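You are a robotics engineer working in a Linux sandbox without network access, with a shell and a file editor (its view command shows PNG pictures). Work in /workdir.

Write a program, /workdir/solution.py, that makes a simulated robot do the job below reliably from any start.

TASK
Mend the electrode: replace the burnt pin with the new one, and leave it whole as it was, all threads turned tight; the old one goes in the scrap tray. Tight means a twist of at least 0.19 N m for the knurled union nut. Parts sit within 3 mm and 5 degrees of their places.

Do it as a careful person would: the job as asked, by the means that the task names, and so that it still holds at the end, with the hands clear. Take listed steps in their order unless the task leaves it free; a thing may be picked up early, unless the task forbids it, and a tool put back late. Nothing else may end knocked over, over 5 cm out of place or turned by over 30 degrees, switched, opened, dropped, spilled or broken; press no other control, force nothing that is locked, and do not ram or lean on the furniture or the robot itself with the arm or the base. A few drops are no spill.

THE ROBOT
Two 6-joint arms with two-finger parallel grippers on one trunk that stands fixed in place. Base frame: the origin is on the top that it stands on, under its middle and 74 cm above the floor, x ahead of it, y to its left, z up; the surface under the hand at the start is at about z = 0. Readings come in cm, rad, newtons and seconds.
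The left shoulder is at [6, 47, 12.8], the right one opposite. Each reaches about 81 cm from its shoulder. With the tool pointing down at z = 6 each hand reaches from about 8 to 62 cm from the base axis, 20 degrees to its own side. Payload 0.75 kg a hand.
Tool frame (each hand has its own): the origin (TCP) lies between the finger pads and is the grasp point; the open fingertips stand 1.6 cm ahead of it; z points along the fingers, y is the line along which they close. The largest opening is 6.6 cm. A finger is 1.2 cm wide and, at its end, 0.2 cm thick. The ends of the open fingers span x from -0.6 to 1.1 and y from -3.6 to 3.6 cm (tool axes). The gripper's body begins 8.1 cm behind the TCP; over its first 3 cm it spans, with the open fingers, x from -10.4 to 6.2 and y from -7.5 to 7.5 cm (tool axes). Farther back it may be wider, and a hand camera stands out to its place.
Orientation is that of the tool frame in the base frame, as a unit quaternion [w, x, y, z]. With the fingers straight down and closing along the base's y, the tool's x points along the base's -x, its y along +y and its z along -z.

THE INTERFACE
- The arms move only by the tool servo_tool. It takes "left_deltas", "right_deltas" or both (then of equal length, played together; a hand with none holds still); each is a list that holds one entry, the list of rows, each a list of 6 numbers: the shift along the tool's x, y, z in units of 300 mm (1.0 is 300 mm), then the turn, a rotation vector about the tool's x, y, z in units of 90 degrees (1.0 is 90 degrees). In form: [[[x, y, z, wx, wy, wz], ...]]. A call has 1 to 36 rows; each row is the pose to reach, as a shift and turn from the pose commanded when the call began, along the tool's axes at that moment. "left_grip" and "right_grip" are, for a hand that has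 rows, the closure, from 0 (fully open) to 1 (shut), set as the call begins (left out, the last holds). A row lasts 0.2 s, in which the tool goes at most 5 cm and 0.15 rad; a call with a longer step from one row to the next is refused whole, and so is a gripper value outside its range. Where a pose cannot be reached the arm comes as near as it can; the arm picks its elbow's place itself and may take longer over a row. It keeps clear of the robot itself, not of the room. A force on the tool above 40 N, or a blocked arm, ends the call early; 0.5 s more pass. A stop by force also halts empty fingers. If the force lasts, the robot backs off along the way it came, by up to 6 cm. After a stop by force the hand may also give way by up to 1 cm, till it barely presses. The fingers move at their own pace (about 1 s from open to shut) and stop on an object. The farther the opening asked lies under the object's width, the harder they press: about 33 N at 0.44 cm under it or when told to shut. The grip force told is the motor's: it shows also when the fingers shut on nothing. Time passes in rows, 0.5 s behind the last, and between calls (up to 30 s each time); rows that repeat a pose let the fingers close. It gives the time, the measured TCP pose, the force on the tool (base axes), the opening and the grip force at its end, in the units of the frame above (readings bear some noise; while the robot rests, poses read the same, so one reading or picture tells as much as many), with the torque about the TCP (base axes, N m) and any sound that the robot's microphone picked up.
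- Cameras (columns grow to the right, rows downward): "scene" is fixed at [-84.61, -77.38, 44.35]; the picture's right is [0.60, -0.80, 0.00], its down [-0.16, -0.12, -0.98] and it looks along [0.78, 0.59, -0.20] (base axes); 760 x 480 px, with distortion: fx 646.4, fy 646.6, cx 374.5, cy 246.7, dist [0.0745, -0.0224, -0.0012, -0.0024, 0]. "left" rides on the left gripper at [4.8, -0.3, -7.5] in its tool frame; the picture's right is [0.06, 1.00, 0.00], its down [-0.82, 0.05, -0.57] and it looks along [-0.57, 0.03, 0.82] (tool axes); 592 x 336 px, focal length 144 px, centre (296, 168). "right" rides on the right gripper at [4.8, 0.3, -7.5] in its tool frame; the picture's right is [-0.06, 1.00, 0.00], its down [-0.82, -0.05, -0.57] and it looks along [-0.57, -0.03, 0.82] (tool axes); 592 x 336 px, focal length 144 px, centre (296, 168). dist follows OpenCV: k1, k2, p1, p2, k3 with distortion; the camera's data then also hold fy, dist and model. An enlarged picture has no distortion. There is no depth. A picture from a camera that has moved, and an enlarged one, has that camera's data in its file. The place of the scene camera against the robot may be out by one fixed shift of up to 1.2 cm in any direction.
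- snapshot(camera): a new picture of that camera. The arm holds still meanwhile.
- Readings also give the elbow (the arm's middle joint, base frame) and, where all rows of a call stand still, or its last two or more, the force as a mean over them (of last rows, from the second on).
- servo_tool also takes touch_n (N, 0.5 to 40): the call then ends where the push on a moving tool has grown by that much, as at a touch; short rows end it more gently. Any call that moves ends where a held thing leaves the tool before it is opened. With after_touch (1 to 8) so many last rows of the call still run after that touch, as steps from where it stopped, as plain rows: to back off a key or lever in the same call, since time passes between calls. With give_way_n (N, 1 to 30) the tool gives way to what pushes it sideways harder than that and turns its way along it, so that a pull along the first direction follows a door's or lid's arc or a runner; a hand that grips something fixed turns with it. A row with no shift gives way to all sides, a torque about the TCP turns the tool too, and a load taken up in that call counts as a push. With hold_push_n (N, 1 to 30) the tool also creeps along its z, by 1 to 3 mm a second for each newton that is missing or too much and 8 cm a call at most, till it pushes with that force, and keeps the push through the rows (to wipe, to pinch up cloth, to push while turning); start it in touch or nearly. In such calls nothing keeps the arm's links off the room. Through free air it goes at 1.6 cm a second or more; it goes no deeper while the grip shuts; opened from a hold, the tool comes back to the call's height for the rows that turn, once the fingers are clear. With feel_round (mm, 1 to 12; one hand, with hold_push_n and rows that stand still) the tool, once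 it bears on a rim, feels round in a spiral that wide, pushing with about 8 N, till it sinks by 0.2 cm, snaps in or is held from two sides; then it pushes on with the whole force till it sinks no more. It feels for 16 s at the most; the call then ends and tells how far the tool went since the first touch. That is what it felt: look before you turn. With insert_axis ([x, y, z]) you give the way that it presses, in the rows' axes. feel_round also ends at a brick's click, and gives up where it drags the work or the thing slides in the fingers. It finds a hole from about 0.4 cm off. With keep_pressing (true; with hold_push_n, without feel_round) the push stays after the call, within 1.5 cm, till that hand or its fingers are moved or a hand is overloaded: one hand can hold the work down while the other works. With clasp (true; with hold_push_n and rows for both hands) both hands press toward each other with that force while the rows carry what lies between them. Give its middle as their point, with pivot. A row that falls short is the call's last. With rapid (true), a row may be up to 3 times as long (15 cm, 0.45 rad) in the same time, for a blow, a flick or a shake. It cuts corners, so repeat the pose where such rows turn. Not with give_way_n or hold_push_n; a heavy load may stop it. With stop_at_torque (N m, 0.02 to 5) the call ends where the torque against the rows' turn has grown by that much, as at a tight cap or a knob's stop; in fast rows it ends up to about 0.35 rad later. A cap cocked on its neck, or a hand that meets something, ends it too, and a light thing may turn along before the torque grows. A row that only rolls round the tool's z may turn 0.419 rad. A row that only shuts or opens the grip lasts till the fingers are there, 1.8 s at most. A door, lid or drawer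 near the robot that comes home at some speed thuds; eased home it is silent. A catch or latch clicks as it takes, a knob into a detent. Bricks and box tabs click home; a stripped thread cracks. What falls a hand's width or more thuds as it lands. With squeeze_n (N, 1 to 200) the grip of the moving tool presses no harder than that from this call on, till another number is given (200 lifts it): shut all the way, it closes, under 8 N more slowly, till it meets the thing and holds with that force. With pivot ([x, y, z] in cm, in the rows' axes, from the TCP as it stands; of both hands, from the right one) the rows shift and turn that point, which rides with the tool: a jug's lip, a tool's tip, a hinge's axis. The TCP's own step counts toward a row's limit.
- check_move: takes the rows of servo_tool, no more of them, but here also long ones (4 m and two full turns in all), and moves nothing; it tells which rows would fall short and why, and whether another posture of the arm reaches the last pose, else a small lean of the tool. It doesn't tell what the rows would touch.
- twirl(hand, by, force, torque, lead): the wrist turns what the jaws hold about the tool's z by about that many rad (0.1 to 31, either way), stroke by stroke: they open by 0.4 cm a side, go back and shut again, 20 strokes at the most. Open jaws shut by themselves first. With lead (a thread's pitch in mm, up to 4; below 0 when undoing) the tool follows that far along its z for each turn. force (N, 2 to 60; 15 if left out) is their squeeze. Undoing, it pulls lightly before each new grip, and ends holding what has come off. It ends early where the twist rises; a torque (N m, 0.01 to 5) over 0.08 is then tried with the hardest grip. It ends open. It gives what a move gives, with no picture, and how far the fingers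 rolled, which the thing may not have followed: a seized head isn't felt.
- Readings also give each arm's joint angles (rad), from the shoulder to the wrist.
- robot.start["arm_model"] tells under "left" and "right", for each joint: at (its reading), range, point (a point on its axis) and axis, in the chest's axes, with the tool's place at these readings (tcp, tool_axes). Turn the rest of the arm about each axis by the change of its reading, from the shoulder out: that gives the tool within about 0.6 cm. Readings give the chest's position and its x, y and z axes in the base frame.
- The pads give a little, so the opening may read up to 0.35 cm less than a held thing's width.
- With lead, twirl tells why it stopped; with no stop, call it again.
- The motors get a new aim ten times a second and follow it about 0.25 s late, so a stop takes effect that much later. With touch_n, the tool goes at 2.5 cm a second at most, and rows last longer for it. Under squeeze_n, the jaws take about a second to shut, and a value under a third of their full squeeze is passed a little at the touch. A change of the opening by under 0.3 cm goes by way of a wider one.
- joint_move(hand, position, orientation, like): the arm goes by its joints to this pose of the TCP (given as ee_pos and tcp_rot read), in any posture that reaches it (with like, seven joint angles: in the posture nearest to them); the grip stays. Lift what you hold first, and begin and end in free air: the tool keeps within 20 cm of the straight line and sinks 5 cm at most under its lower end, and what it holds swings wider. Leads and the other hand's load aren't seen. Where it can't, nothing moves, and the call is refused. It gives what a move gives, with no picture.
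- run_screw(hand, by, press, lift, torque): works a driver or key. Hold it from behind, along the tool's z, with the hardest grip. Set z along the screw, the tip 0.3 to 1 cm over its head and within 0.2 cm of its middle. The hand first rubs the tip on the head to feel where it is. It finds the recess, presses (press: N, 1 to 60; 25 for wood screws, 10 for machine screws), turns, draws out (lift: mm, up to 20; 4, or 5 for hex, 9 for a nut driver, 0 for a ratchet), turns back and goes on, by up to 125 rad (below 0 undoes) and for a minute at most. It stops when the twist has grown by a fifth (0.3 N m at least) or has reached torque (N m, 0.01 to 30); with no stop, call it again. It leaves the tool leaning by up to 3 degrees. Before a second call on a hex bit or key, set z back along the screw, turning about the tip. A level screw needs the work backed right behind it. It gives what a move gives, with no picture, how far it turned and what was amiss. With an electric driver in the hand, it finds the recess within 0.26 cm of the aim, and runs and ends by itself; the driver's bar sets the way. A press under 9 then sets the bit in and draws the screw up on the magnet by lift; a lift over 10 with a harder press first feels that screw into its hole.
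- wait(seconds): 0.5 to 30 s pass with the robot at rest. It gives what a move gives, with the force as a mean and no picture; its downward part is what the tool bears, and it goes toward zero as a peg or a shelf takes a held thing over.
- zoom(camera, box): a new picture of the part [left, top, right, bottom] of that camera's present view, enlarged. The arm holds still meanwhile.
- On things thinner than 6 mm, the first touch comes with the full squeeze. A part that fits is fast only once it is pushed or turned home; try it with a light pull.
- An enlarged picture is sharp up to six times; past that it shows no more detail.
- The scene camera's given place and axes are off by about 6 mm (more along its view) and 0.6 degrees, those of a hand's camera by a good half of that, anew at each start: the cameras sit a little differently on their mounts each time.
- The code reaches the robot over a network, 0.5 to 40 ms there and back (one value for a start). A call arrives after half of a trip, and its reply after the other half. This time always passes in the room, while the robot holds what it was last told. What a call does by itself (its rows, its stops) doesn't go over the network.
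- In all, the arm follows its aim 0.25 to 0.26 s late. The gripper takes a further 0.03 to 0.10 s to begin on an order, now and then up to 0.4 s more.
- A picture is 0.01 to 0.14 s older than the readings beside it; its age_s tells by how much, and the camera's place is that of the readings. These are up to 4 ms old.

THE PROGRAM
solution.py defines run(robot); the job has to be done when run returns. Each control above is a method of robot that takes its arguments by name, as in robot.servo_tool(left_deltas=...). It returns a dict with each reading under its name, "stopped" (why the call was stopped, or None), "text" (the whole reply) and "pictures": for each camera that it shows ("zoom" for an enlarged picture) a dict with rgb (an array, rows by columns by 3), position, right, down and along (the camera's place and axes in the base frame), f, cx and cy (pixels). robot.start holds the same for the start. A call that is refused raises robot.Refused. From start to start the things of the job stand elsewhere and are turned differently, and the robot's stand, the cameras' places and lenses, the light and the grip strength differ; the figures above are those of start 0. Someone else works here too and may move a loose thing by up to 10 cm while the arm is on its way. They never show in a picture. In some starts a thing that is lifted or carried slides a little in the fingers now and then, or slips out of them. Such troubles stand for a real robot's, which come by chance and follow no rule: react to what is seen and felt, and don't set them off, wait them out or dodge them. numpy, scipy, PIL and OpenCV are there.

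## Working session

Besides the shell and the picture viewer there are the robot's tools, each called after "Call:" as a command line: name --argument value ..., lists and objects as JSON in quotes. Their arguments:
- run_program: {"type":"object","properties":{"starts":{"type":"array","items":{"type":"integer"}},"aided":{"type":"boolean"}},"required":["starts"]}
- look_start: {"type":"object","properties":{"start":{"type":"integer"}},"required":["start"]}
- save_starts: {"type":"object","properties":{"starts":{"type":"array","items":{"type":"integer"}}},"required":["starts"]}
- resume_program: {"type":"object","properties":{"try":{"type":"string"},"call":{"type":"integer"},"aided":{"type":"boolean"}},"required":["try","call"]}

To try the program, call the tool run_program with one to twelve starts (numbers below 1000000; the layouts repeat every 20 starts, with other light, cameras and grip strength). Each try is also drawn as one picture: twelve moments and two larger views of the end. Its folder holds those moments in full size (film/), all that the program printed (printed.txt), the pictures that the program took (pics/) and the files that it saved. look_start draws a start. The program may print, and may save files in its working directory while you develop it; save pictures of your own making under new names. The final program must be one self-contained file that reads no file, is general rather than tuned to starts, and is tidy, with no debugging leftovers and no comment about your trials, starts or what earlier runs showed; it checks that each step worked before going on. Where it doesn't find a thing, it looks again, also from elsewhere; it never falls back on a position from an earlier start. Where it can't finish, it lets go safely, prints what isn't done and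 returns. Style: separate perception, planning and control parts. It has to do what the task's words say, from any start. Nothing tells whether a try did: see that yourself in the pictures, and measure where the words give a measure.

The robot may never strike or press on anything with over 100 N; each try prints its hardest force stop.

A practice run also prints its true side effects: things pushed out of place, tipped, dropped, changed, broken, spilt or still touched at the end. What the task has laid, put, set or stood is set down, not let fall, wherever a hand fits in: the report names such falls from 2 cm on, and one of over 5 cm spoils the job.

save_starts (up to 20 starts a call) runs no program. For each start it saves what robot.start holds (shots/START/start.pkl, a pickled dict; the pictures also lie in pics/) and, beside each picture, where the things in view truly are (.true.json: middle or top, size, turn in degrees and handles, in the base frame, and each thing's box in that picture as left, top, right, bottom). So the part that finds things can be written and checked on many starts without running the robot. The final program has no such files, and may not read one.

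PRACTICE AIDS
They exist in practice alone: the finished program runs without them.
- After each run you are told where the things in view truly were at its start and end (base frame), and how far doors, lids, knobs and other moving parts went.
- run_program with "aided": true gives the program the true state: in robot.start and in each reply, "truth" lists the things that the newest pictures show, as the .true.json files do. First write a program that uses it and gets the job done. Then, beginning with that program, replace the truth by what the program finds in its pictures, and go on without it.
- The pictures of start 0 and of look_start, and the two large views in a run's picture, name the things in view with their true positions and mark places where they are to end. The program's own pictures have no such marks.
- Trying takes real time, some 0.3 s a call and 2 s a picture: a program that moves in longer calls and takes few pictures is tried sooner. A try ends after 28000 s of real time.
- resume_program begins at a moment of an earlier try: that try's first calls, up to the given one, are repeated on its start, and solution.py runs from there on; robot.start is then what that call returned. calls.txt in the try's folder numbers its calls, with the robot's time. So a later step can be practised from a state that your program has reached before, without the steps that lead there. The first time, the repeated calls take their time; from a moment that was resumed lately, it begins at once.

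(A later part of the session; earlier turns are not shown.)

Call:
run_program --starts '[40,54,56,57]' --aided true

```text
start 40: the program crashed; ended at 351 s after 157 calls; force stops 0; side effects: none; picture: runs/014_start40/film.png
truly, at the start (base frame, cm): new pin middle [18.1, -18.8, 2.9], turned -78.0 degrees; electrode head middle [8.0, -10.0, 8.4], turned -90.0 degrees; knurled union nut middle [8.0, -10.0, 7.7], turned -90.0 degrees; burnt pin middle [8.0, -10.0, 8.4], turned -90.0 degrees; scrap tray top [8.5, 12.5, 0.4], turned -87.0 degrees; pin stand middle [7.5, -26.5, 1.0], turned -90.0 degrees
truly, at the end (base frame, cm): new pin middle [18.1, -18.8, 2.9], turned -78.0 degrees; electrode head middle [17.3, -9.9, 1.4], turned -86.0 degrees; knurled union nut middle [14.4, -24.7, 1.0], turned 23.0 degrees; burnt pin middle [8.3, 10.3, 1.1], turned 22.0 degrees; scrap tray top [8.5, 12.5, 0.4], turned -87.0 degrees; pin stand middle [7.5, -26.5, 1.0], turned -90.0 degrees; leaflet middle [33.1, -1.4, 13.3], turned -91.0 degrees; scrap tray middle [8.5, 12.5, 1.5], turned -87.0 degrees
Traceback (most recent call last):
  File "solution.py", line 1367, in run
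    j.fetch(NEW_PIN); j.insert((7.9,6.8,5.2)); T=a.pose(); j.release(3.5); a.glide(shifted(T,3.5*UP),.5); j.eye.picture(UP*9,7); a.open()
    ~~~~~~~^^^^^^^^^
  File "solution.py", line 1227, in fetch
    raise Trouble(f"the {part.name} is no longer where it was")
<run_path>.Trouble: the new pin is no longer where it was

start 54: the program ran to its end; ended at 481 s after 233 calls; force stops 0; side effects: nutw nut is still touched; picture: runs/014_start54/film.png
truly, at the start (base frame, cm): new pin middle [6.1, 8.6, 2.9], turned 3.0 degrees; electrode head middle [13.0, 0.0, 8.4], turned -90.0 degrees; knurled union nut middle [13.0, 0.0, 7.7], turned -90.0 degrees; burnt pin middle [13.0, 0.0, 8.4], turned -90.0 degrees; scrap tray top [13.5, 22.5, 0.4], turned -87.0 degrees; scrap tray middle [13.5, 22.5, 1.5], turned -87.0 degrees
truly, at the end (base frame, cm): new pin middle [13.0, 0.0, 8.4], turned 24.0 degrees; electrode head middle [13.0, 0.0, 8.4], turned -62.0 degrees; knurled union nut middle [13.0, 0.0, 8.4], turned 44.0 degrees; burnt pin middle [12.7, 20.2, 1.1], turned 1.0 degrees; scrap tray top [13.5, 22.5, 0.4], turned -87.0 degrees; pin stand middle [12.5, -16.5, 1.0], turned -90.0 degrees; scrap tray middle [13.5, 22.5, 1.5], turned -87.0 degrees; leaflet middle [47.1, -10.6, 13.3], turned -79.0 degrees

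start 56: the program crashed; ended at 369 s after 166 calls; force stops 0; side effects: none; picture: runs/014_start56/film.png
truly, at the start (base frame, cm): new pin middle [16.7, -21.4, 2.9], turned -110.0 degrees; electrode head middle [23.0, 0.0, 8.4], turned -90.0 degrees; knurled union nut middle [23.0, 0.0, 7.7], turned -90.0 degrees; burnt pin middle [23.0, 0.0, 8.4], turned -90.0 degrees; scrap tray top [23.5, 22.5, 0.4], turned -87.0 degrees; leaflet middle [46.8, 2.0, 13.3], turned -98.0 degrees; scrap tray middle [23.5, 22.5, 1.5], turned -87.0 degrees; pin stand middle [22.5, -16.5, 1.0], turned -90.0 degrees
truly, at the end (base frame, cm): new pin middle [16.7, -21.4, 2.9], turned -110.0 degrees; electrode head middle [15.3, -12.8, 1.4], turned -68.0 degrees; knurled union nut middle [13.5, -5.9, 1.0], turned 65.0 degrees; burnt pin middle [23.1, 20.3, 1.1], turned -4.0 degrees; scrap tray top [23.5, 22.5, 0.4], turned -87.0 degrees; pin stand middle [22.5, -16.5, 1.0], turned -90.0 degrees; leaflet middle [46.8, 2.0, 13.3], turned -98.0 degrees; scrap tray middle [23.5, 22.5, 1.5], turned -87.0 degrees
Traceback (most recent call last):
  File "solution.py", line 1367, in run
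    j.fetch(NEW_PIN); j.insert((7.9,6.8,5.2)); T=a.pose(); j.release(3.5); a.glide(shifted(T,3.5*UP),.5); j.eye.picture(UP*9,7); a.open()
    ~~~~~~~^^^^^^^^^
  File "solution.py", line 1227, in fetch
    raise Trouble(f"the {part.name} is no longer where it was")
<run_path>.Trouble: the new pin is no longer where it was

start 57: the program ran to its end; ended at 528 s after 259 calls; force stops 0; side effects: nutw nut is still touched; picture: runs/014_start57/film.png
truly, at the start (base frame, cm): new pin middle [21.6, -35.2, 2.9], turned -66.0 degrees; electrode head middle [23.0, -10.0, 8.4], turned -90.0 degrees; knurled union nut middle [23.0, -10.0, 7.7], turned -90.0 degrees; burnt pin middle [23.0, -10.0, 8.4], turned -90.0 degrees; scrap tray top [23.5, 12.5, 0.4], turned -87.0 degrees; pin stand middle [22.5, -26.5, 1.0], turned -90.0 degrees; leaflet middle [48.4, -11.4, 13.3], turned -69.0 degrees
truly, at the end (base frame, cm): new pin middle [23.0, -10.0, 8.4], turned -38.0 degrees; electrode head middle [23.0, -9.9, 8.4], turned -19.0 degrees; knurled union nut middle [23.0, -10.0, 8.3], turned 50.0 degrees; burnt pin middle [22.9, 10.3, 1.1], turned -14.0 degrees; scrap tray top [23.5, 12.5, 0.4], turned -87.0 degrees; pin stand middle [22.5, -26.5, 1.0], turned -90.0 degrees; scrap tray middle [23.5, 12.5, 1.5], turned -87.0 degrees; leaflet middle [48.4, -11.4, 13.3], turned -69.0 degrees
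```

```bash
cd /workdir; ls; wc -l src/*.py dev/*; cat dev/build.sh dev/dbg.py dev/x7.py dev/lib.py
```

```text
__pycache__
dev
pics
runs
shots
solution.py
src
start0
     7 src/00_head.py
   133 src/10_geometry.py
   180 src/20_edges.py
    56 src/30_models.py
    79 src/32_parts.py
   174 src/35_finding.py
    82 src/40_calibration.py
   110 src/50_planning.py
   148 src/60_arm.py
    90 src/70_eye.py
   244 src/80_job.py
    23 dev/ba.pkl
     2 dev/build.sh
    56 dev/dbg.py
    21 dev/e1.py
    21 dev/e2.py
    19 dev/e3.py
    48 dev/explib.py
    16 dev/kin.py
    23 dev/lib.py
     2 dev/mk.sh
    10 dev/mont.py
     8 dev/sheet.py
     8 dev/t1.py
    20 dev/t10.py
     5 dev/t11.py
    30 dev/t12.py
    15 dev/t13.py
    13 dev/t2.py
    41 dev/t3.py
    37 dev/t4.py
    31 dev/t5.py
    11 dev/t6.py
     9 dev/t7.py
    10 dev/t8.py
    24 dev/t9.py
   124 dev/vis0.py
    14 dev/x0.py
    24 dev/x1.py
    18 dev/x2.py
    37 dev/x3.py
    20 dev/x4.py
    47 dev/x5.py
    25 dev/x6.py
    13 dev/x7.py
  2128 total
#!/bin/bash
cd /workdir; cat src/*.py dev/dbg.py "$@" > solution.py; python3 -m py_compile solution.py

import pickle
np.set_printoptions(precision=2, suppress=True, linewidth=200)
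_out = open('out.txt', 'w')
_pics = []
def debug(*a):
    print(*[round(float(x), 3) if isinstance(x, (float, np.floating)) else x for x in a], file=_out, flush=True)
def keep(arm, data, picture):
    _pics.append(dict(data=data, side=arm.side, camera=picture.camera, tool=arm.pose(), opening=arm.opening(), mount=arm.calibration.mount(), joints=arm.joints(), table=picture.table,
                      truth=arm.link.readings.get('truth'), bench=arm.calibration.bench(), call=_n[0]))
    debug('  pic', len(_pics) - 1, 'call', _n[0])
    pickle.dump(_pics[-1], open('p%03d.pkl' % (len(_pics) - 1), 'wb')); _pics[-1] = None
_n = [0]
_call = Link.call
def _logged(self, name, **k):
    r = _call(self, name, **k); _n[0] += 1
    std = ('time', 'left_', 'right_', 'chest ', 'right joints', 'left joints')
    extra = [l for l in r['text'].split('\n') if not l.startswith(std)]
    if name not in ('zoom', 'snapshot') and (extra or r['stopped']):
        debug('   [%d %s]' % (_n[0], name), r['stopped'], '|', ' / '.join(extra)[:600])
    return r
Link.call = _logged
def truth(link, name):
    for t in link.readings.get('truth') or []:
        if t['name'] == name and 'centre' in t: return t
def state(a, tag=''):
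    T = a.pose(); debug(tag, 't', a.link.readings['time'], 'p', T[:3, 3], 'z', T[:3, 2] * 57.3, 'roll', a.joints()[5], 'F', a.reading('wrist_force'), a.reading('torque'), 'w', a.opening(), a.reading('finger_force'))
def tell(link, *names):
    for n in names:
        t = truth(link, n)
        debug('   truth', n, t and (t['centre'], t['yaw'], t['tilt'], t['foot_top_z']))
import io
class _P(pickle.Pickler):
    def persistent_id(self, o):
        if isinstance(o, type) and globals().get(o.__name__) is o and o.__module__ == Link.__module__: return o.__name__
        if o is _robot[0]: return '@robot'
        for n in ('NUT','HEAD','NEW_PIN','BURNT_PIN'):
            if o is globals()[n]: return n
        if callable(o) and getattr(o, '__module__', None) == Link.__module__ and hasattr(o, '__code__'): return o.__name__
    def reducer_override(self, o):
        if type(o).__module__ == Link.__module__ and not isinstance(o, type) and not callable(o): return (object.__new__, (type(o),), o.__dict__)
        return NotImplemented
class _U(pickle.Unpickler):
    def persistent_load(self, n): return _robot[0] if n == '@robot' else globals()[n]
_robot = [object()]
def checkpoint(link, obj, tag=''):
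    _robot[0] = link.robot
    _P(open('ck%d.pkl' % _n[0], 'wb')).dump((_n[0], obj)); debug('CHECKPOINT', _n[0], tag)
def restore(robot, path):
    _robot[0] = robot
    _n[0], obj = _U(open('/workdir/runs/' + path + '.pkl', 'rb')).load()
    return obj
def scene_zoom(link, P, half=56):
    d=_scene[0]; q=np.array([d['right'],d['down'],d['along']])@(np.array(P)-d['position']); u=q[:2]/q[2]*d['f']+[d['cx'],d['cy']]
    link.call('zoom',camera='scene',box=[int(u[0]-half),int(u[1]-half*.63),int(u[0]+half),int(u[1]+half*.63)])
_scene = [None]
def run(robot):
    j=Job(robot); a=j.arm; j.link.scene=_scene[0]=robot.start['pictures']['scene']
    j.park_idle_arm(); j.find_welder(); j.calibrate(); debug(np.degrees(a.calibration.state[:6]),a.calibration.state[6:9],a.calibration.state[12:])
    s=j.free_spot(); j.unscrew_nut(); j.set_down(s)
    s=j.free_spot(); j.take_off(HEAD); j.set_down(s)
    t=j.find_tray(); j.take_off(BURNT_PIN); j.scrap(t)
    checkpoint(j.link,j)
    j.fetch(NEW_PIN); j.insert((7.9,6.8,5.2)); T=a.pose(); j.release(3.5); a.glide(shifted(T,3.5*UP),.5); j.eye.picture(UP*9,7); a.open()
    checkpoint(j.link,j)
    j.fetch(HEAD); j.insert((11.6,9.8,7.9,6.7)); T=a.pose(); j.release(); a.glide(shifted(T,3.5*UP),.5); j.eye.picture(UP*9,7)
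    checkpoint(j.link,j)
    j.fetch(NUT); j.insert((11.6,10,8.2,7.0))
    checkpoint(j.link,j)
import glob, pickle, sys
for _f in sorted(glob.glob('/workdir/src/*.py')): exec(compile(open(_f).read(), _f, 'exec'))
np.set_printoptions(precision=3, suppress=True, linewidth=200)
def debug(*a): pass
def load(run, k):
    p = pickle.load(open('/workdir/runs/%s/p%03d.pkl' % (run, k), 'rb')); p['pic'] = Picture(p['data']); return p
def draw(pic, pts, colour=(0,255,0), im=None, s=2):
    im = cv2.resize(pic.rgb, None, fx=s, fy=s, interpolation=cv2.INTER_CUBIC) if im is None else im
    for x, y in pts:
        if abs(x) < 1e4 and abs(y) < 1e4: cv2.circle(im, (int((x+.5)*s*8), int((y+.5)*s*8)), 8, colour, -1, cv2.LINE_AA, 3)
    return im
def save(ims, path='/tmp/m1.png', cols=2):
    h = max(i.shape[0] for i in ims); w = max(i.shape[1] for i in ims)
    M = np.zeros((h*((len(ims)+cols-1)//cols), w*cols, 3), np.uint8)
    for k, i in enumerate(ims): M[k//cols*h:k//cols*h+i.shape[0], k%cols*w:k%cols*w+i.shape[1]] = i
    cv2.imwrite(path, M[..., ::-1])
def tr(p,n):
    for t in p['truth'] or []:
        if t['name']==n and 'centre' in t: return np.array(t['centre'])
def ready(run,k,table=None):
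    p=load(run,k); pic=p['pic']; pic.camera=p['camera']; pic.table=p.get('table') if table is None else table
    for h in finger_hulls(p['opening']): pic.mask(apply(inv(p['mount']),h),2)
    return p,pic
```

```bash
cd /workdir; cat src/00_head.py src/10_geometry.py src/20_edges.py src/30_models.py src/32_parts.py
```

```text
"""Mends the nut welder's lower electrode: nut off, head off, burnt pin out, and back with the new pin."""

from dataclasses import dataclass

import cv2
import numpy as np
from scipy.spatial.transform import Rotation


# --------------------------------------------------------------------------------------------------
# Geometry
# --------------------------------------------------------------------------------------------------

inv = np.linalg.inv
norm = np.linalg.norm
UP = np.array([0.0, 0.0, 1.0])


def unit(v):
    return np.asarray(v, float) / (norm(v) + 1e-12)


def rotation(rotvec):
    return cv2.Rodrigues(np.asarray(rotvec, float))[0]


def rotvec_of(R):
    return Rotation.from_matrix(R).as_rotvec()


def pose(position=(0, 0, 0), R=np.eye(3)):
    T = np.eye(4)
    T[:3, :3], T[:3, 3] = R, position
    return T


def twist(x):
    """The pose for a shift x[:3] and a rotation vector x[3:]."""
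    return pose(x[:3], rotation(x[3:6]))


def untwist(T):
    return np.r_[T[:3, 3], rotvec_of(T[:3, :3])]


def apply(T, points):
    return np.asarray(points, float) @ T[:3, :3].T + T[:3, 3]


def shifted(T, shift):
    return pose(T[:3, 3] + shift, T[:3, :3])


def difference(A, B):
    """Shift and rotation vector, in the outer frame, that lead from A to B."""
    return np.r_[B[:3, 3] - A[:3, 3], rotvec_of(B[:3, :3] @ A[:3, :3].T)]


def between(A, B, share):
    d = difference(A, B) * share
    return pose(A[:3, 3] + d[:3], rotation(d[3:]) @ A[:3, :3])


def turn_onto(a, b):
    """The smallest rotation that takes direction a to direction b."""
    axis = np.cross(unit(a), unit(b))
    if norm(axis) < 1e-9 and np.dot(a, b) < 0:
        return rotation(np.pi * unit(np.cross(a, (0.6, 0.8, 0.1))))
    return rotation(unit(axis) * np.arctan2(norm(axis), unit(a) @ unit(b)))


def angle_between(a, b):
    return np.degrees(np.arccos(np.clip(unit(a) @ unit(b), -1, 1)))


def heading_of(v):
    return np.degrees(np.arctan2(v[1], v[0]))


def direction(heading):
    return np.array([np.cos(np.radians(heading)), np.sin(np.radians(heading)), 0.0])


def wrap(degrees):
    return (degrees + 180.0) % 360.0 - 180.0


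def hand_down(position, heading, lean=0.0):
    """Tool pose with the fingers down, the camera facing the heading and the tips leant that way."""
    R = rotation(UP * np.radians(heading)) @ rotation((0, -np.radians(lean), 0)) @ np.diag([-1.0, 1, -1])
    return pose(position, R)


class Kinematics:
    """The arm as its maker describes it: six joints, in the base frame."""

    JOINTS = [0, 1, 3, 4, 5, 6]

    def __init__(self, model, chest):
        self.at = np.array(model["at"])[self.JOINTS]
        self.limits = np.array(model["range"])[self.JOINTS]
        self.points = apply(chest, np.array(model["point"])[self.JOINTS])
        self.axes = np.array([chest[:3, :3] @ unit(model["axis"][j]) for j in self.JOINTS])
        u, _, v = np.linalg.svd(np.array(model["tool_axes"]).T)
        self.tool = chest @ pose(model["tcp"], u @ v)
        self.shoulder, elbow, wrist = self.points[[1, 2, 4]]
        self.reach = norm(elbow - self.shoulder) + norm(wrist - elbow)
        self.hand_length = norm(self.tool[:3, 3] - wrist)

    def chain(self, q):
        """Tool pose, and each joint's point and axis."""
        T, points, axes = np.eye(4), [], []
        for point, axis, angle in zip(self.points, self.axes, q - self.at):
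            points.append(apply(T, point))
            axes.append(T[:3, :3] @ axis)
            R = rotation(axis * angle)
            T = T @ pose(point - R @ point, R)
        return T @ self.tool, np.array(points), np.array(axes)

    def forward(self, q):
        return self.chain(q)[0]

    def allows(self, q, margin=0.06):
        return q is not None and bool(np.all((q > self.limits[:, 0] + margin) & (q < self.limits[:, 1] - margin)))

    def jacobian(self, q):
        T, points, axes = self.chain(q)
        return np.vstack([np.cross(axes, T[:3, 3] - points).T, axes.T])

    def inverse(self, T, seed):
        """The joint angles near the seed that reach T, or None."""
        q, weight = np.array(seed, float), np.array([1, 1, 1, 20, 20, 20.0])
        for _ in range(60):
            error = difference(self.forward(q), T) * weight
            if norm(error) < 1e-4:
                return np.r_[q[:5], (q[5] + np.pi) % (2 * np.pi) - np.pi]
            J = self.jacobian(q) * weight[:, None]
            step = np.linalg.solve(J.T @ J + 1e-2 * np.eye(6), J.T @ error)
            q += step * min(1.0, 0.3 / np.abs(step).max())
        return None


# --------------------------------------------------------------------------------------------------
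# Perception: pictures, and fitting outlines to their edges
# --------------------------------------------------------------------------------------------------

# What the inside of an outline has more of than its outside: brightness, redness, yellowness.
BRIGHT, DARK, RED, GREY, YELLOW, ANY = (1, 0, 0), (-1, 0, 0), (0, 1, 0), (0, -1, 0), (0, 0, 1), (0, 0, 0)


class Picture:
    """A picture with its pinhole data. Reported is the camera's pose as the robot gives it; camera is
    its true pose in the bench frame, and table the tones of the bare table, once these are known."""

    def __init__(self, data):
        self.rgb = np.asarray(data["rgb"])[..., :3]
        self.height, self.width = self.rgb.shape[:2]
        self.f, self.centre = float(data["f"]), np.array([data["cx"], data["cy"]]) - 0.5
        u, _, v = np.linalg.svd(np.array([data["right"], data["down"], data["along"]], float).T)
        self.reported = pose(data["position"], u @ v)
        log = np.log(cv2.GaussianBlur(self.rgb.astype(np.float32), (0, 0), 0.8) + 12)
        self.tones = np.dstack([log.mean(2), 2 * (log[..., 0] - log[..., 1]), log[..., 1] - log[..., 2]])
        self.masked = np.zeros((self.height, self.width), np.uint8)
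        self.camera, self.table = self.reported, None

    def project(self, points):
        """Pixels of points given in the camera's frame."""
        return points[..., :2] / np.maximum(points[..., 2:], 0.1) * self.f + self.centre

    def rays(self, pixels):
        flat = (np.asarray(pixels, float) - self.centre) / self.f
        return np.concatenate([flat, np.ones_like(flat[..., :1])], -1)

    def on_level(self, pixels, height):
        """Where the pixels' rays meet a level plane."""
        rays = self.rays(pixels) @ self.camera[:3, :3].T
        return self.camera[:3, 3] + rays * (height - self.camera[2, 3]) / np.minimum(rays[..., 2:], -1e-3)

    def pixels_of(self, points):
        """Pixels of points given in the bench frame."""
        return self.project(apply(inv(self.camera), points))

    def sample(self, pixels, image=None):
        grid = np.asarray(pixels, np.float32)
        return cv2.remap(self.tones if image is None else image, grid[..., 0], grid[..., 1],
                         cv2.INTER_LINEAR, borderMode=cv2.BORDER_REPLICATE)

    def shows(self, pixels):
        x, y = np.round(np.clip(pixels, -9, 9999)).astype(int).T
        inside = (x > 2) & (x < self.width - 3) & (y > 2) & (y < self.height - 3)
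        inside[inside] = self.masked[y[inside], x[inside]] == 0
        return inside

    def mask(self, points, margin=4):
        """Keeps the fits off whatever these points (camera frame) enclose."""
        hull = cv2.convexHull(np.round(self.project(points)).astype(np.int32))
        cv2.fillConvexPoly(self.masked, hull, 1)
        cv2.polylines(self.masked, [hull], True, 1, 2 * margin)


# An outline is an array of rows: point, tangent, outward direction, contrast (three numbers each).

def segment(a, b, outward, contrast, count):
    a, b = np.array(a, float), np.array(b, float)
    points = a + np.linspace(0.08, 0.92, count)[:, None] * (b - a)
    return np.c_[points, np.tile(np.r_[unit(b - a), outward, contrast], (count, 1))]


def circle(radius, z, contrast, count=40, centre=(0, 0)):
    angle = (np.arange(count) + 0.5) * 2 * np.pi / count
    x, y, zero = np.cos(angle), np.sin(angle), np.zeros(count)
    return np.c_[radius * x + centre[0], radius * y + centre[1], zero + z, -y, x, zero, x, y, zero,
                 np.tile(contrast, (count, 1))]


def behind_cylinders(points, eye, cylinders):
    """Which points the upright cylinders (radius, foot, top) round the z axis hide from the eye."""
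    hidden, way = np.zeros(len(points), bool), eye - points
    rise = np.where(np.abs(way[:, 2]) < 1e-6, 1e-6, way[:, 2])
    nearest = -(points[:, :2] * way[:, :2]).sum(1) / ((way[:, :2] ** 2).sum(1) + 1e-9)
    for radius, foot, top in cylinders:
        first, last = np.sort(np.clip((np.array([[foot], [top]]) - points[:, 2]) / rise, 0, 1), axis=0)
        closest = points[:, :2] + np.clip(nearest, first, last)[:, None] * way[:, :2]
        hidden |= (norm(closest, axis=1) < radius) & (last - first > 1e-4)
    return hidden


def behind_box(points, eye, low, high):
    way = eye - points + 1e-9
    a, b = (np.array(low) - points) / way, (np.array(high) - points) / way
    return np.maximum(np.minimum(a, b).max(1), 1e-4) < np.maximum(a, b).min(1)


def project_outline(picture, T, outline):
    """Pixels and outward normals of an outline whose frame has the pose T in the camera's."""
    pixels, ahead, out = (picture.project(apply(T, outline[:, :3] + 0.01 * step))
                          for step in (0, outline[:, 3:6], outline[:, 6:9]))
    tangent = ahead - pixels
    normal = np.c_[-tangent[:, 1], tangent[:, 0]] / (norm(tangent, axis=1)[:, None] + 1e-12)
    return pixels, normal * np.where((normal * (out - pixels)).sum(1) < 0, -1, 1)[:, None]


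def find_edges(picture, pixels, normals, contrast, reach):
    """The clearest edge of the right contrast within reach along each normal, and where there is one."""
    steps = np.arange(-reach - 2.0, reach + 3.0)
    across = pixels[:, None] + steps[None, :, None] * normals[:, None]
    tangent = np.c_[normals[:, 1], -normals[:, 0]][:, None]
    profile = sum(picture.sample(across + k * tangent) for k in (-1.5, 0, 1.5)) / 3
    slope = (profile[:, :-2] - profile[:, 2:]) / 2
    signed = np.abs(contrast).sum(1)[:, None] > 0
    strength = np.where(signed, (slope * contrast[:, None]).sum(2), norm(slope, axis=2))
    before, middle, after, steps = strength[:, :-2], strength[:, 1:-1], strength[:, 2:], steps[2:-2]
    merit = np.minimum(middle, 0.12) * np.exp(-0.5 * (steps / (0.7 * reach)) ** 2)
    merit[(middle < before) | (middle <= after) | (middle < 0.015)] = 0
    best = (np.arange(len(pixels)), merit.argmax(1))
    bend = np.minimum(before[best] - 2 * middle[best] + after[best], -1e-6)
    offset = steps[best[1]] + np.clip(0.5 * (before[best] - after[best]) / bend, -0.5, 0.5)
    return pixels + offset[:, None] * normals, merit[best] > 0


def visible_outline(picture, T, model):
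    outline = model(inv(T)[:3, 3])
    pixels, normals = project_outline(picture, T, outline)
    shown = picture.shows(pixels)
    return outline[shown], pixels[shown], normals[shown]


def slide_outline(picture, T, model, reach, variants=(np.eye(4),)):
    """Coarse search: turns the view of a model, in its variants, to where its outline meets most edges."""
    tones = cv2.GaussianBlur(picture.tones, (0, 0), 1.5) * np.float32(1 / 8)
    slopes = [np.pad(cv2.Sobel(tones, -1, dx, 1 - dx) * (picture.masked == 0)[..., None],
                     ((reach, reach), (reach, reach), (0, 0))) for dx in (1, 0)]
    best = (-np.inf, T)
    for variant in variants:
        outline, pixels, normals = visible_outline(picture, T @ variant, model)
        score = np.zeros((reach + 1, reach + 1))
        for (x, y), normal, contrast in zip(np.round(pixels).astype(int), normals, outline[:, 9:]):
            window = np.s_[y:y + 2 * reach + 1:2, x:x + 2 * reach + 1:2]
            slope = slopes[0][window] * normal[0] + slopes[1][window] * normal[1]
            score += np.clip(-slope @ contrast if contrast.any() else norm(slope, axis=2) - 0.01, -0.03, 0.03)
        if len(outline) and score.max() > best[0]:
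            row, column = np.unravel_index(score.argmax(), score.shape)
            middle = pixels.mean(0)
            turn = turn_onto(picture.rays(middle), picture.rays(middle + 2 * np.array([column, row]) - reach))
            best = (score.max(), pose(R=turn) @ T @ variant)
    return best[1]


@dataclass
class Fit:
    """A model's pose in the camera's frame, how well the edges fix it, and the share of them found."""
    T: np.ndarray
    information: np.ndarray
    share: float
    count: int


def fit_outline(picture, T, model, spread, reaches=(10, 6, 4, 3), expected=None):
    """Fits a model's pose to the edges. It stays near the expected pose within the spread (cm, rad)."""
    expected = T if expected is None else expected
    prior, information, share, count = np.diag(np.asarray(spread, float) ** -2), np.zeros((6, 6)), 0.0, 0
    for reach in reaches:
        outline, pixels, normals = visible_outline(picture, T, model)
        if len(outline) < 8:
            return Fit(T, np.zeros((6, 6)), 0.0, 0)
        edges, found = find_edges(picture, pixels, normals, outline[:, 9:], reach)
        points, edges, normals = outline[found, :3], edges[found], normals[found]
        for _ in range(4):
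            seen = apply(T, points)
            miss = ((picture.project(seen) - edges) * normals).sum(1)
            pull = np.c_[normals, -(normals * seen[:, :2]).sum(1) / seen[:, 2]] * (picture.f / seen[:, 2:])
            pull = pull @ T[:3, :3]
            J = np.c_[pull, np.cross(points, pull)]
            weight = 1 / (1 + (miss / (0.25 * reach)) ** 2)
            information = J.T @ (J * weight[:, None])
            gradient = J.T @ (weight * miss) + prior @ untwist(inv(expected) @ T)
            T = T @ twist(-np.linalg.solve(information + prior, gradient))
        count = int((np.abs(miss) < max(1.0, picture.f / 400)).sum())
        share = count / len(outline)
    return Fit(T, information, share, count)


# --------------------------------------------------------------------------------------------------
# Perception: what the things look like
# --------------------------------------------------------------------------------------------------

def finger_outline(opening):
    """Both fingertips in the tool's frame."""
    rows = []
    for side in (-1, 1):
        near, far = (np.array([x, side * (opening / 2 - 0.02), 1.6]) for x in (0.86, -0.145))
        outer = near + (0, side * 0.16, 0)
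        rows += [segment(near, far, (0, -side, 0), DARK, 10),
                 segment(far, far + (-0.72, side * 0.21, -2), (0, -side, 0), DARK, 12),
                 segment(outer, outer + (0.37, side * 0.94, -2), (1, 0, 0), DARK, 12)]
    return np.vstack(rows)


def finger_hulls(opening):
    """For each finger, points in the tool's frame that enclose it."""
    shape = np.array([[0.9, -0.05, 1.65], [-0.2, -0.05, 1.65], [0.9, 0.25, 1.65], [1.7, 2.6, -3.0],
                      [-1.9, 0.3, -3.0], [1.7, 9.0, -3.0], [-3.0, 0.3, -7.0], [0.0, 9.0, -7.0]])
    return [(shape + (0, opening / 2, 0)) * (1, side, 1) for side in (-1, 1)]


def top_outline(half, top, bevel, eye, contrast, count, near_sides):
    """The upper edges of a box with bevelled edges; those of the sides that face the eye only on request."""
    rows = [np.zeros((0, 12))]
    for axis in (0, 1):
        for side in (-1, 1):
            outward, along = side * np.eye(3)[axis], np.eye(3)[1 - axis] * (half[1 - axis] - bevel)
            middle = outward * (half[axis] - bevel) + (0, 0, top - bevel)
            if near_sides or side * eye[axis] < half[axis]:
                rim = unit(np.cross(along, eye - middle))
                middle = middle + bevel * (rim * np.sign(rim @ outward) if side * eye[axis] < half[axis] else outward)
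                rows.append(segment(middle - along, middle + along, outward, contrast, count))
    return np.vstack(rows)


def welder_outline(eye):
    plate = top_outline((4.2, 7.5), 1.0, 0.17, eye, BRIGHT, 24, True)
    block = top_outline((2.16, 4.45), 3.98, 0.07, eye, RED, 24, False)
    washers = np.vstack([circle(0.642, 4.07, GREY, 16, (0, y)) for y in (-3.19, 3.19)])
    way = eye - washers[:, :3]
    rows = np.vstack([plate, block, washers[(washers[:, 6:9] * way).sum(1) > -0.35 * way[:, 2]]])
    points = rows[:, :3]
    hidden = behind_cylinders(points, eye, [(1.6, 4, 7), (2.25, 6.7, 9.3), (1.3, 8, 9.7), (0.7, 9, 11.2)])
    hidden |= behind_box(points, eye, (-2.05, -4.35, 1.1), (2.05, 4.35, 3.9))
    hidden |= behind_box(points, eye, (-1.5, -7.2, 1.8), (1.5, -4.6, 3.1))
    return rows[~hidden]


def assembled_outline(eye):
    nut, head = circle(2.044, 8.64, ANY), circle(1.198, 9.62, ANY, 32)
    rows = np.vstack([nut[nut[:, 6:9] @ eye < 0], head])
    return np.vstack([welder_outline(eye), rows[~behind_cylinders(rows[:, :3], eye, [(1.15, 8, 9.6), (0.7, 9, 11.2)])]])


class Part:
    """A turned part. Its frame has the origin in the middle of its foot, and z along its axis.

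    The profile runs from the inside of the foot outward and up. The face is the profile's line whose
    rim stands out against its darker neighbours, and rests are the tilts at which the part can lie.
    The hand holds it with the tool's origin at grip above the foot, and the fingers then read
    the width. Seat is the height of its foot in the welder.
    """

    CELL = 0.02

    def __init__(self, name, colour, contrast, profile, face, rests, grip, width, seat):
        self.name, self.colour, self.contrast, self.face = name, colour, contrast, face
        self.rests, self.grip, self.width, self.seat = rests, grip, width, seat
        self.profile = np.array(profile, float)
        self.radius, self.height = self.profile.max(0)
        section = np.zeros((int(self.height / self.CELL) + 9, int(self.radius / self.CELL) + 9), np.uint8)
        cv2.fillPoly(section, [np.round(self.profile / self.CELL + (0, 4)).astype(np.int32)], 1)
        self.section = cv2.erode(section, np.ones((5, 5), np.uint8))

    def at_rest(self, middle, tilt, heading, level=0.0):
        """Its pose when it lies on a level with its middle over a place."""
        R = rotation(UP * np.radians(heading)) @ rotation((0, np.radians(tilt), 0))
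        foot = np.asarray(middle, float) - R[:, 2] * self.height / 2
        foot[2] = level + (self.profile @ (abs(R[2, 0]), -R[2, 2])).max()
        return pose(foot, R)

    def middle(self, P):
        return apply(P, UP * self.height / 2)

    def silhouette(self, picture, P):
        rims = [circle(radius, z, ANY, 20)[:, :3] for radius, z in self.profile[1:-1]]
        pixels = np.round(np.clip(picture.pixels_of(apply(P, rims)), -2000, 2000) * 4).astype(np.int32)
        image = np.zeros_like(picture.masked)
        for pair in zip(pixels, pixels[1:]):
            cv2.fillConvexPoly(image, cv2.convexHull(np.vstack(pair)), 1, cv2.LINE_8, 2)
        return (image > 0) & (picture.masked == 0)

    def hides(self, points, eye):
        way = (eye - points) / norm(eye - points, axis=1)[:, None]
        march = points[:, None] + np.arange(0.1, 6.0, 0.1)[None, :, None] * way[:, None]
        rows = np.clip(np.round(march[..., 2] / self.CELL).astype(int) + 4, 0, len(self.section) - 1)
        columns = np.minimum((norm(march[..., :2], axis=2) / self.CELL).astype(int), self.section.shape[1] - 1)
        return self.section[rows, columns].any(1)

    def outline(self, eye):
        lines = np.roll(self.profile, -1, 0) - self.profile
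        normals = np.c_[lines[:, 1], -lines[:, 0]] / norm(lines, axis=1)[:, None]
        rows = []
        for k, (radius, z) in enumerate(self.profile):
            if radius > 0 and lines[k - 1] @ normals[k] > 0:
                rim = circle(radius, z, self.contrast, int(16 + 16 * radius))
                before, after = (rim[:, 6:9] * n[0] + UP * n[1] for n in (normals[k - 1], normals[k]))
                facing = [((eye - rim[:, :3]) * n).sum(1) > 0 for n in (before, after)]
                rim[:, 6:9] = before + after
                rows.append(rim[facing[0] != facing[1]])
                if self.face in (k, k - 1):
                    rim[:, 6:] = np.c_[after if self.face == k - 1 else before, np.tile(BRIGHT, (len(rim), 1))]
                    rows.append(rim[facing[0] & facing[1]])
            if normals[k, 0] > 0.5 and lines[k, 1] > 0.25:
                cosine = (radius - normals[k, 1] * (eye[2] - z) / normals[k, 0]) / (norm(eye[:2]) + 1e-9)
                for side in (-1, 1) if abs(cosine) < 1 else ():
                    out = direction(heading_of(eye) + side * np.degrees(np.arccos(cosine)))
                    ends = [out * r + UP * height for r, height in (self.profile[k], self.profile[k] + lines[k])]
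                    rows.append(segment(*ends, out, self.contrast, int(2 + 5 * lines[k, 1])))
        rows = np.vstack(rows)
        return rows[~self.hides(rows[:, :3], eye)]


NUT_PROFILE = [(1.55, 0), (1.98, 0), (2.07, 0.1), (2.07, 1.85), (1.28, 1.88)]
HEAD_PROFILE = [(0.55, 0), (0.72, 0), (0.8, 0.08), (0.8, 0.5), (1.5, 0.5), (1.5, 0.93), (1.2, 1), (1.2, 2.63), (0.55, 2.65)]
PIN_PROFILE = [(0, 0), (0.74, 0), (0.8, 0.06), (0.8, 1.35), (0.5, 1.55), (0.5, 4.75), (0.4, 5.25), (0.15, 5.7), (0, 5.7)]

NUT = Part("union nut", "brass", (0.1, 0, 1), NUT_PROFILE, 3, (0, 90, 180), grip=1.9, width=4.03, seat=6.7)
HEAD = Part("electrode head", "copper", (0.1, 0.7, 0.5), HEAD_PROFILE, 7, (0, 100, 180), grip=2.9, width=2.22, seat=7.0)
NEW_PIN = Part("new pin", "cream", (0.7, 0, 1.5), PIN_PROFILE, None, (0, 95), grip=4.4, width=0.87, seat=5.5)
BURNT_PIN = Part("burnt pin", "black", DARK, PIN_PROFILE, None, (0, 95), grip=4.6, width=0.87, seat=5.5)
```

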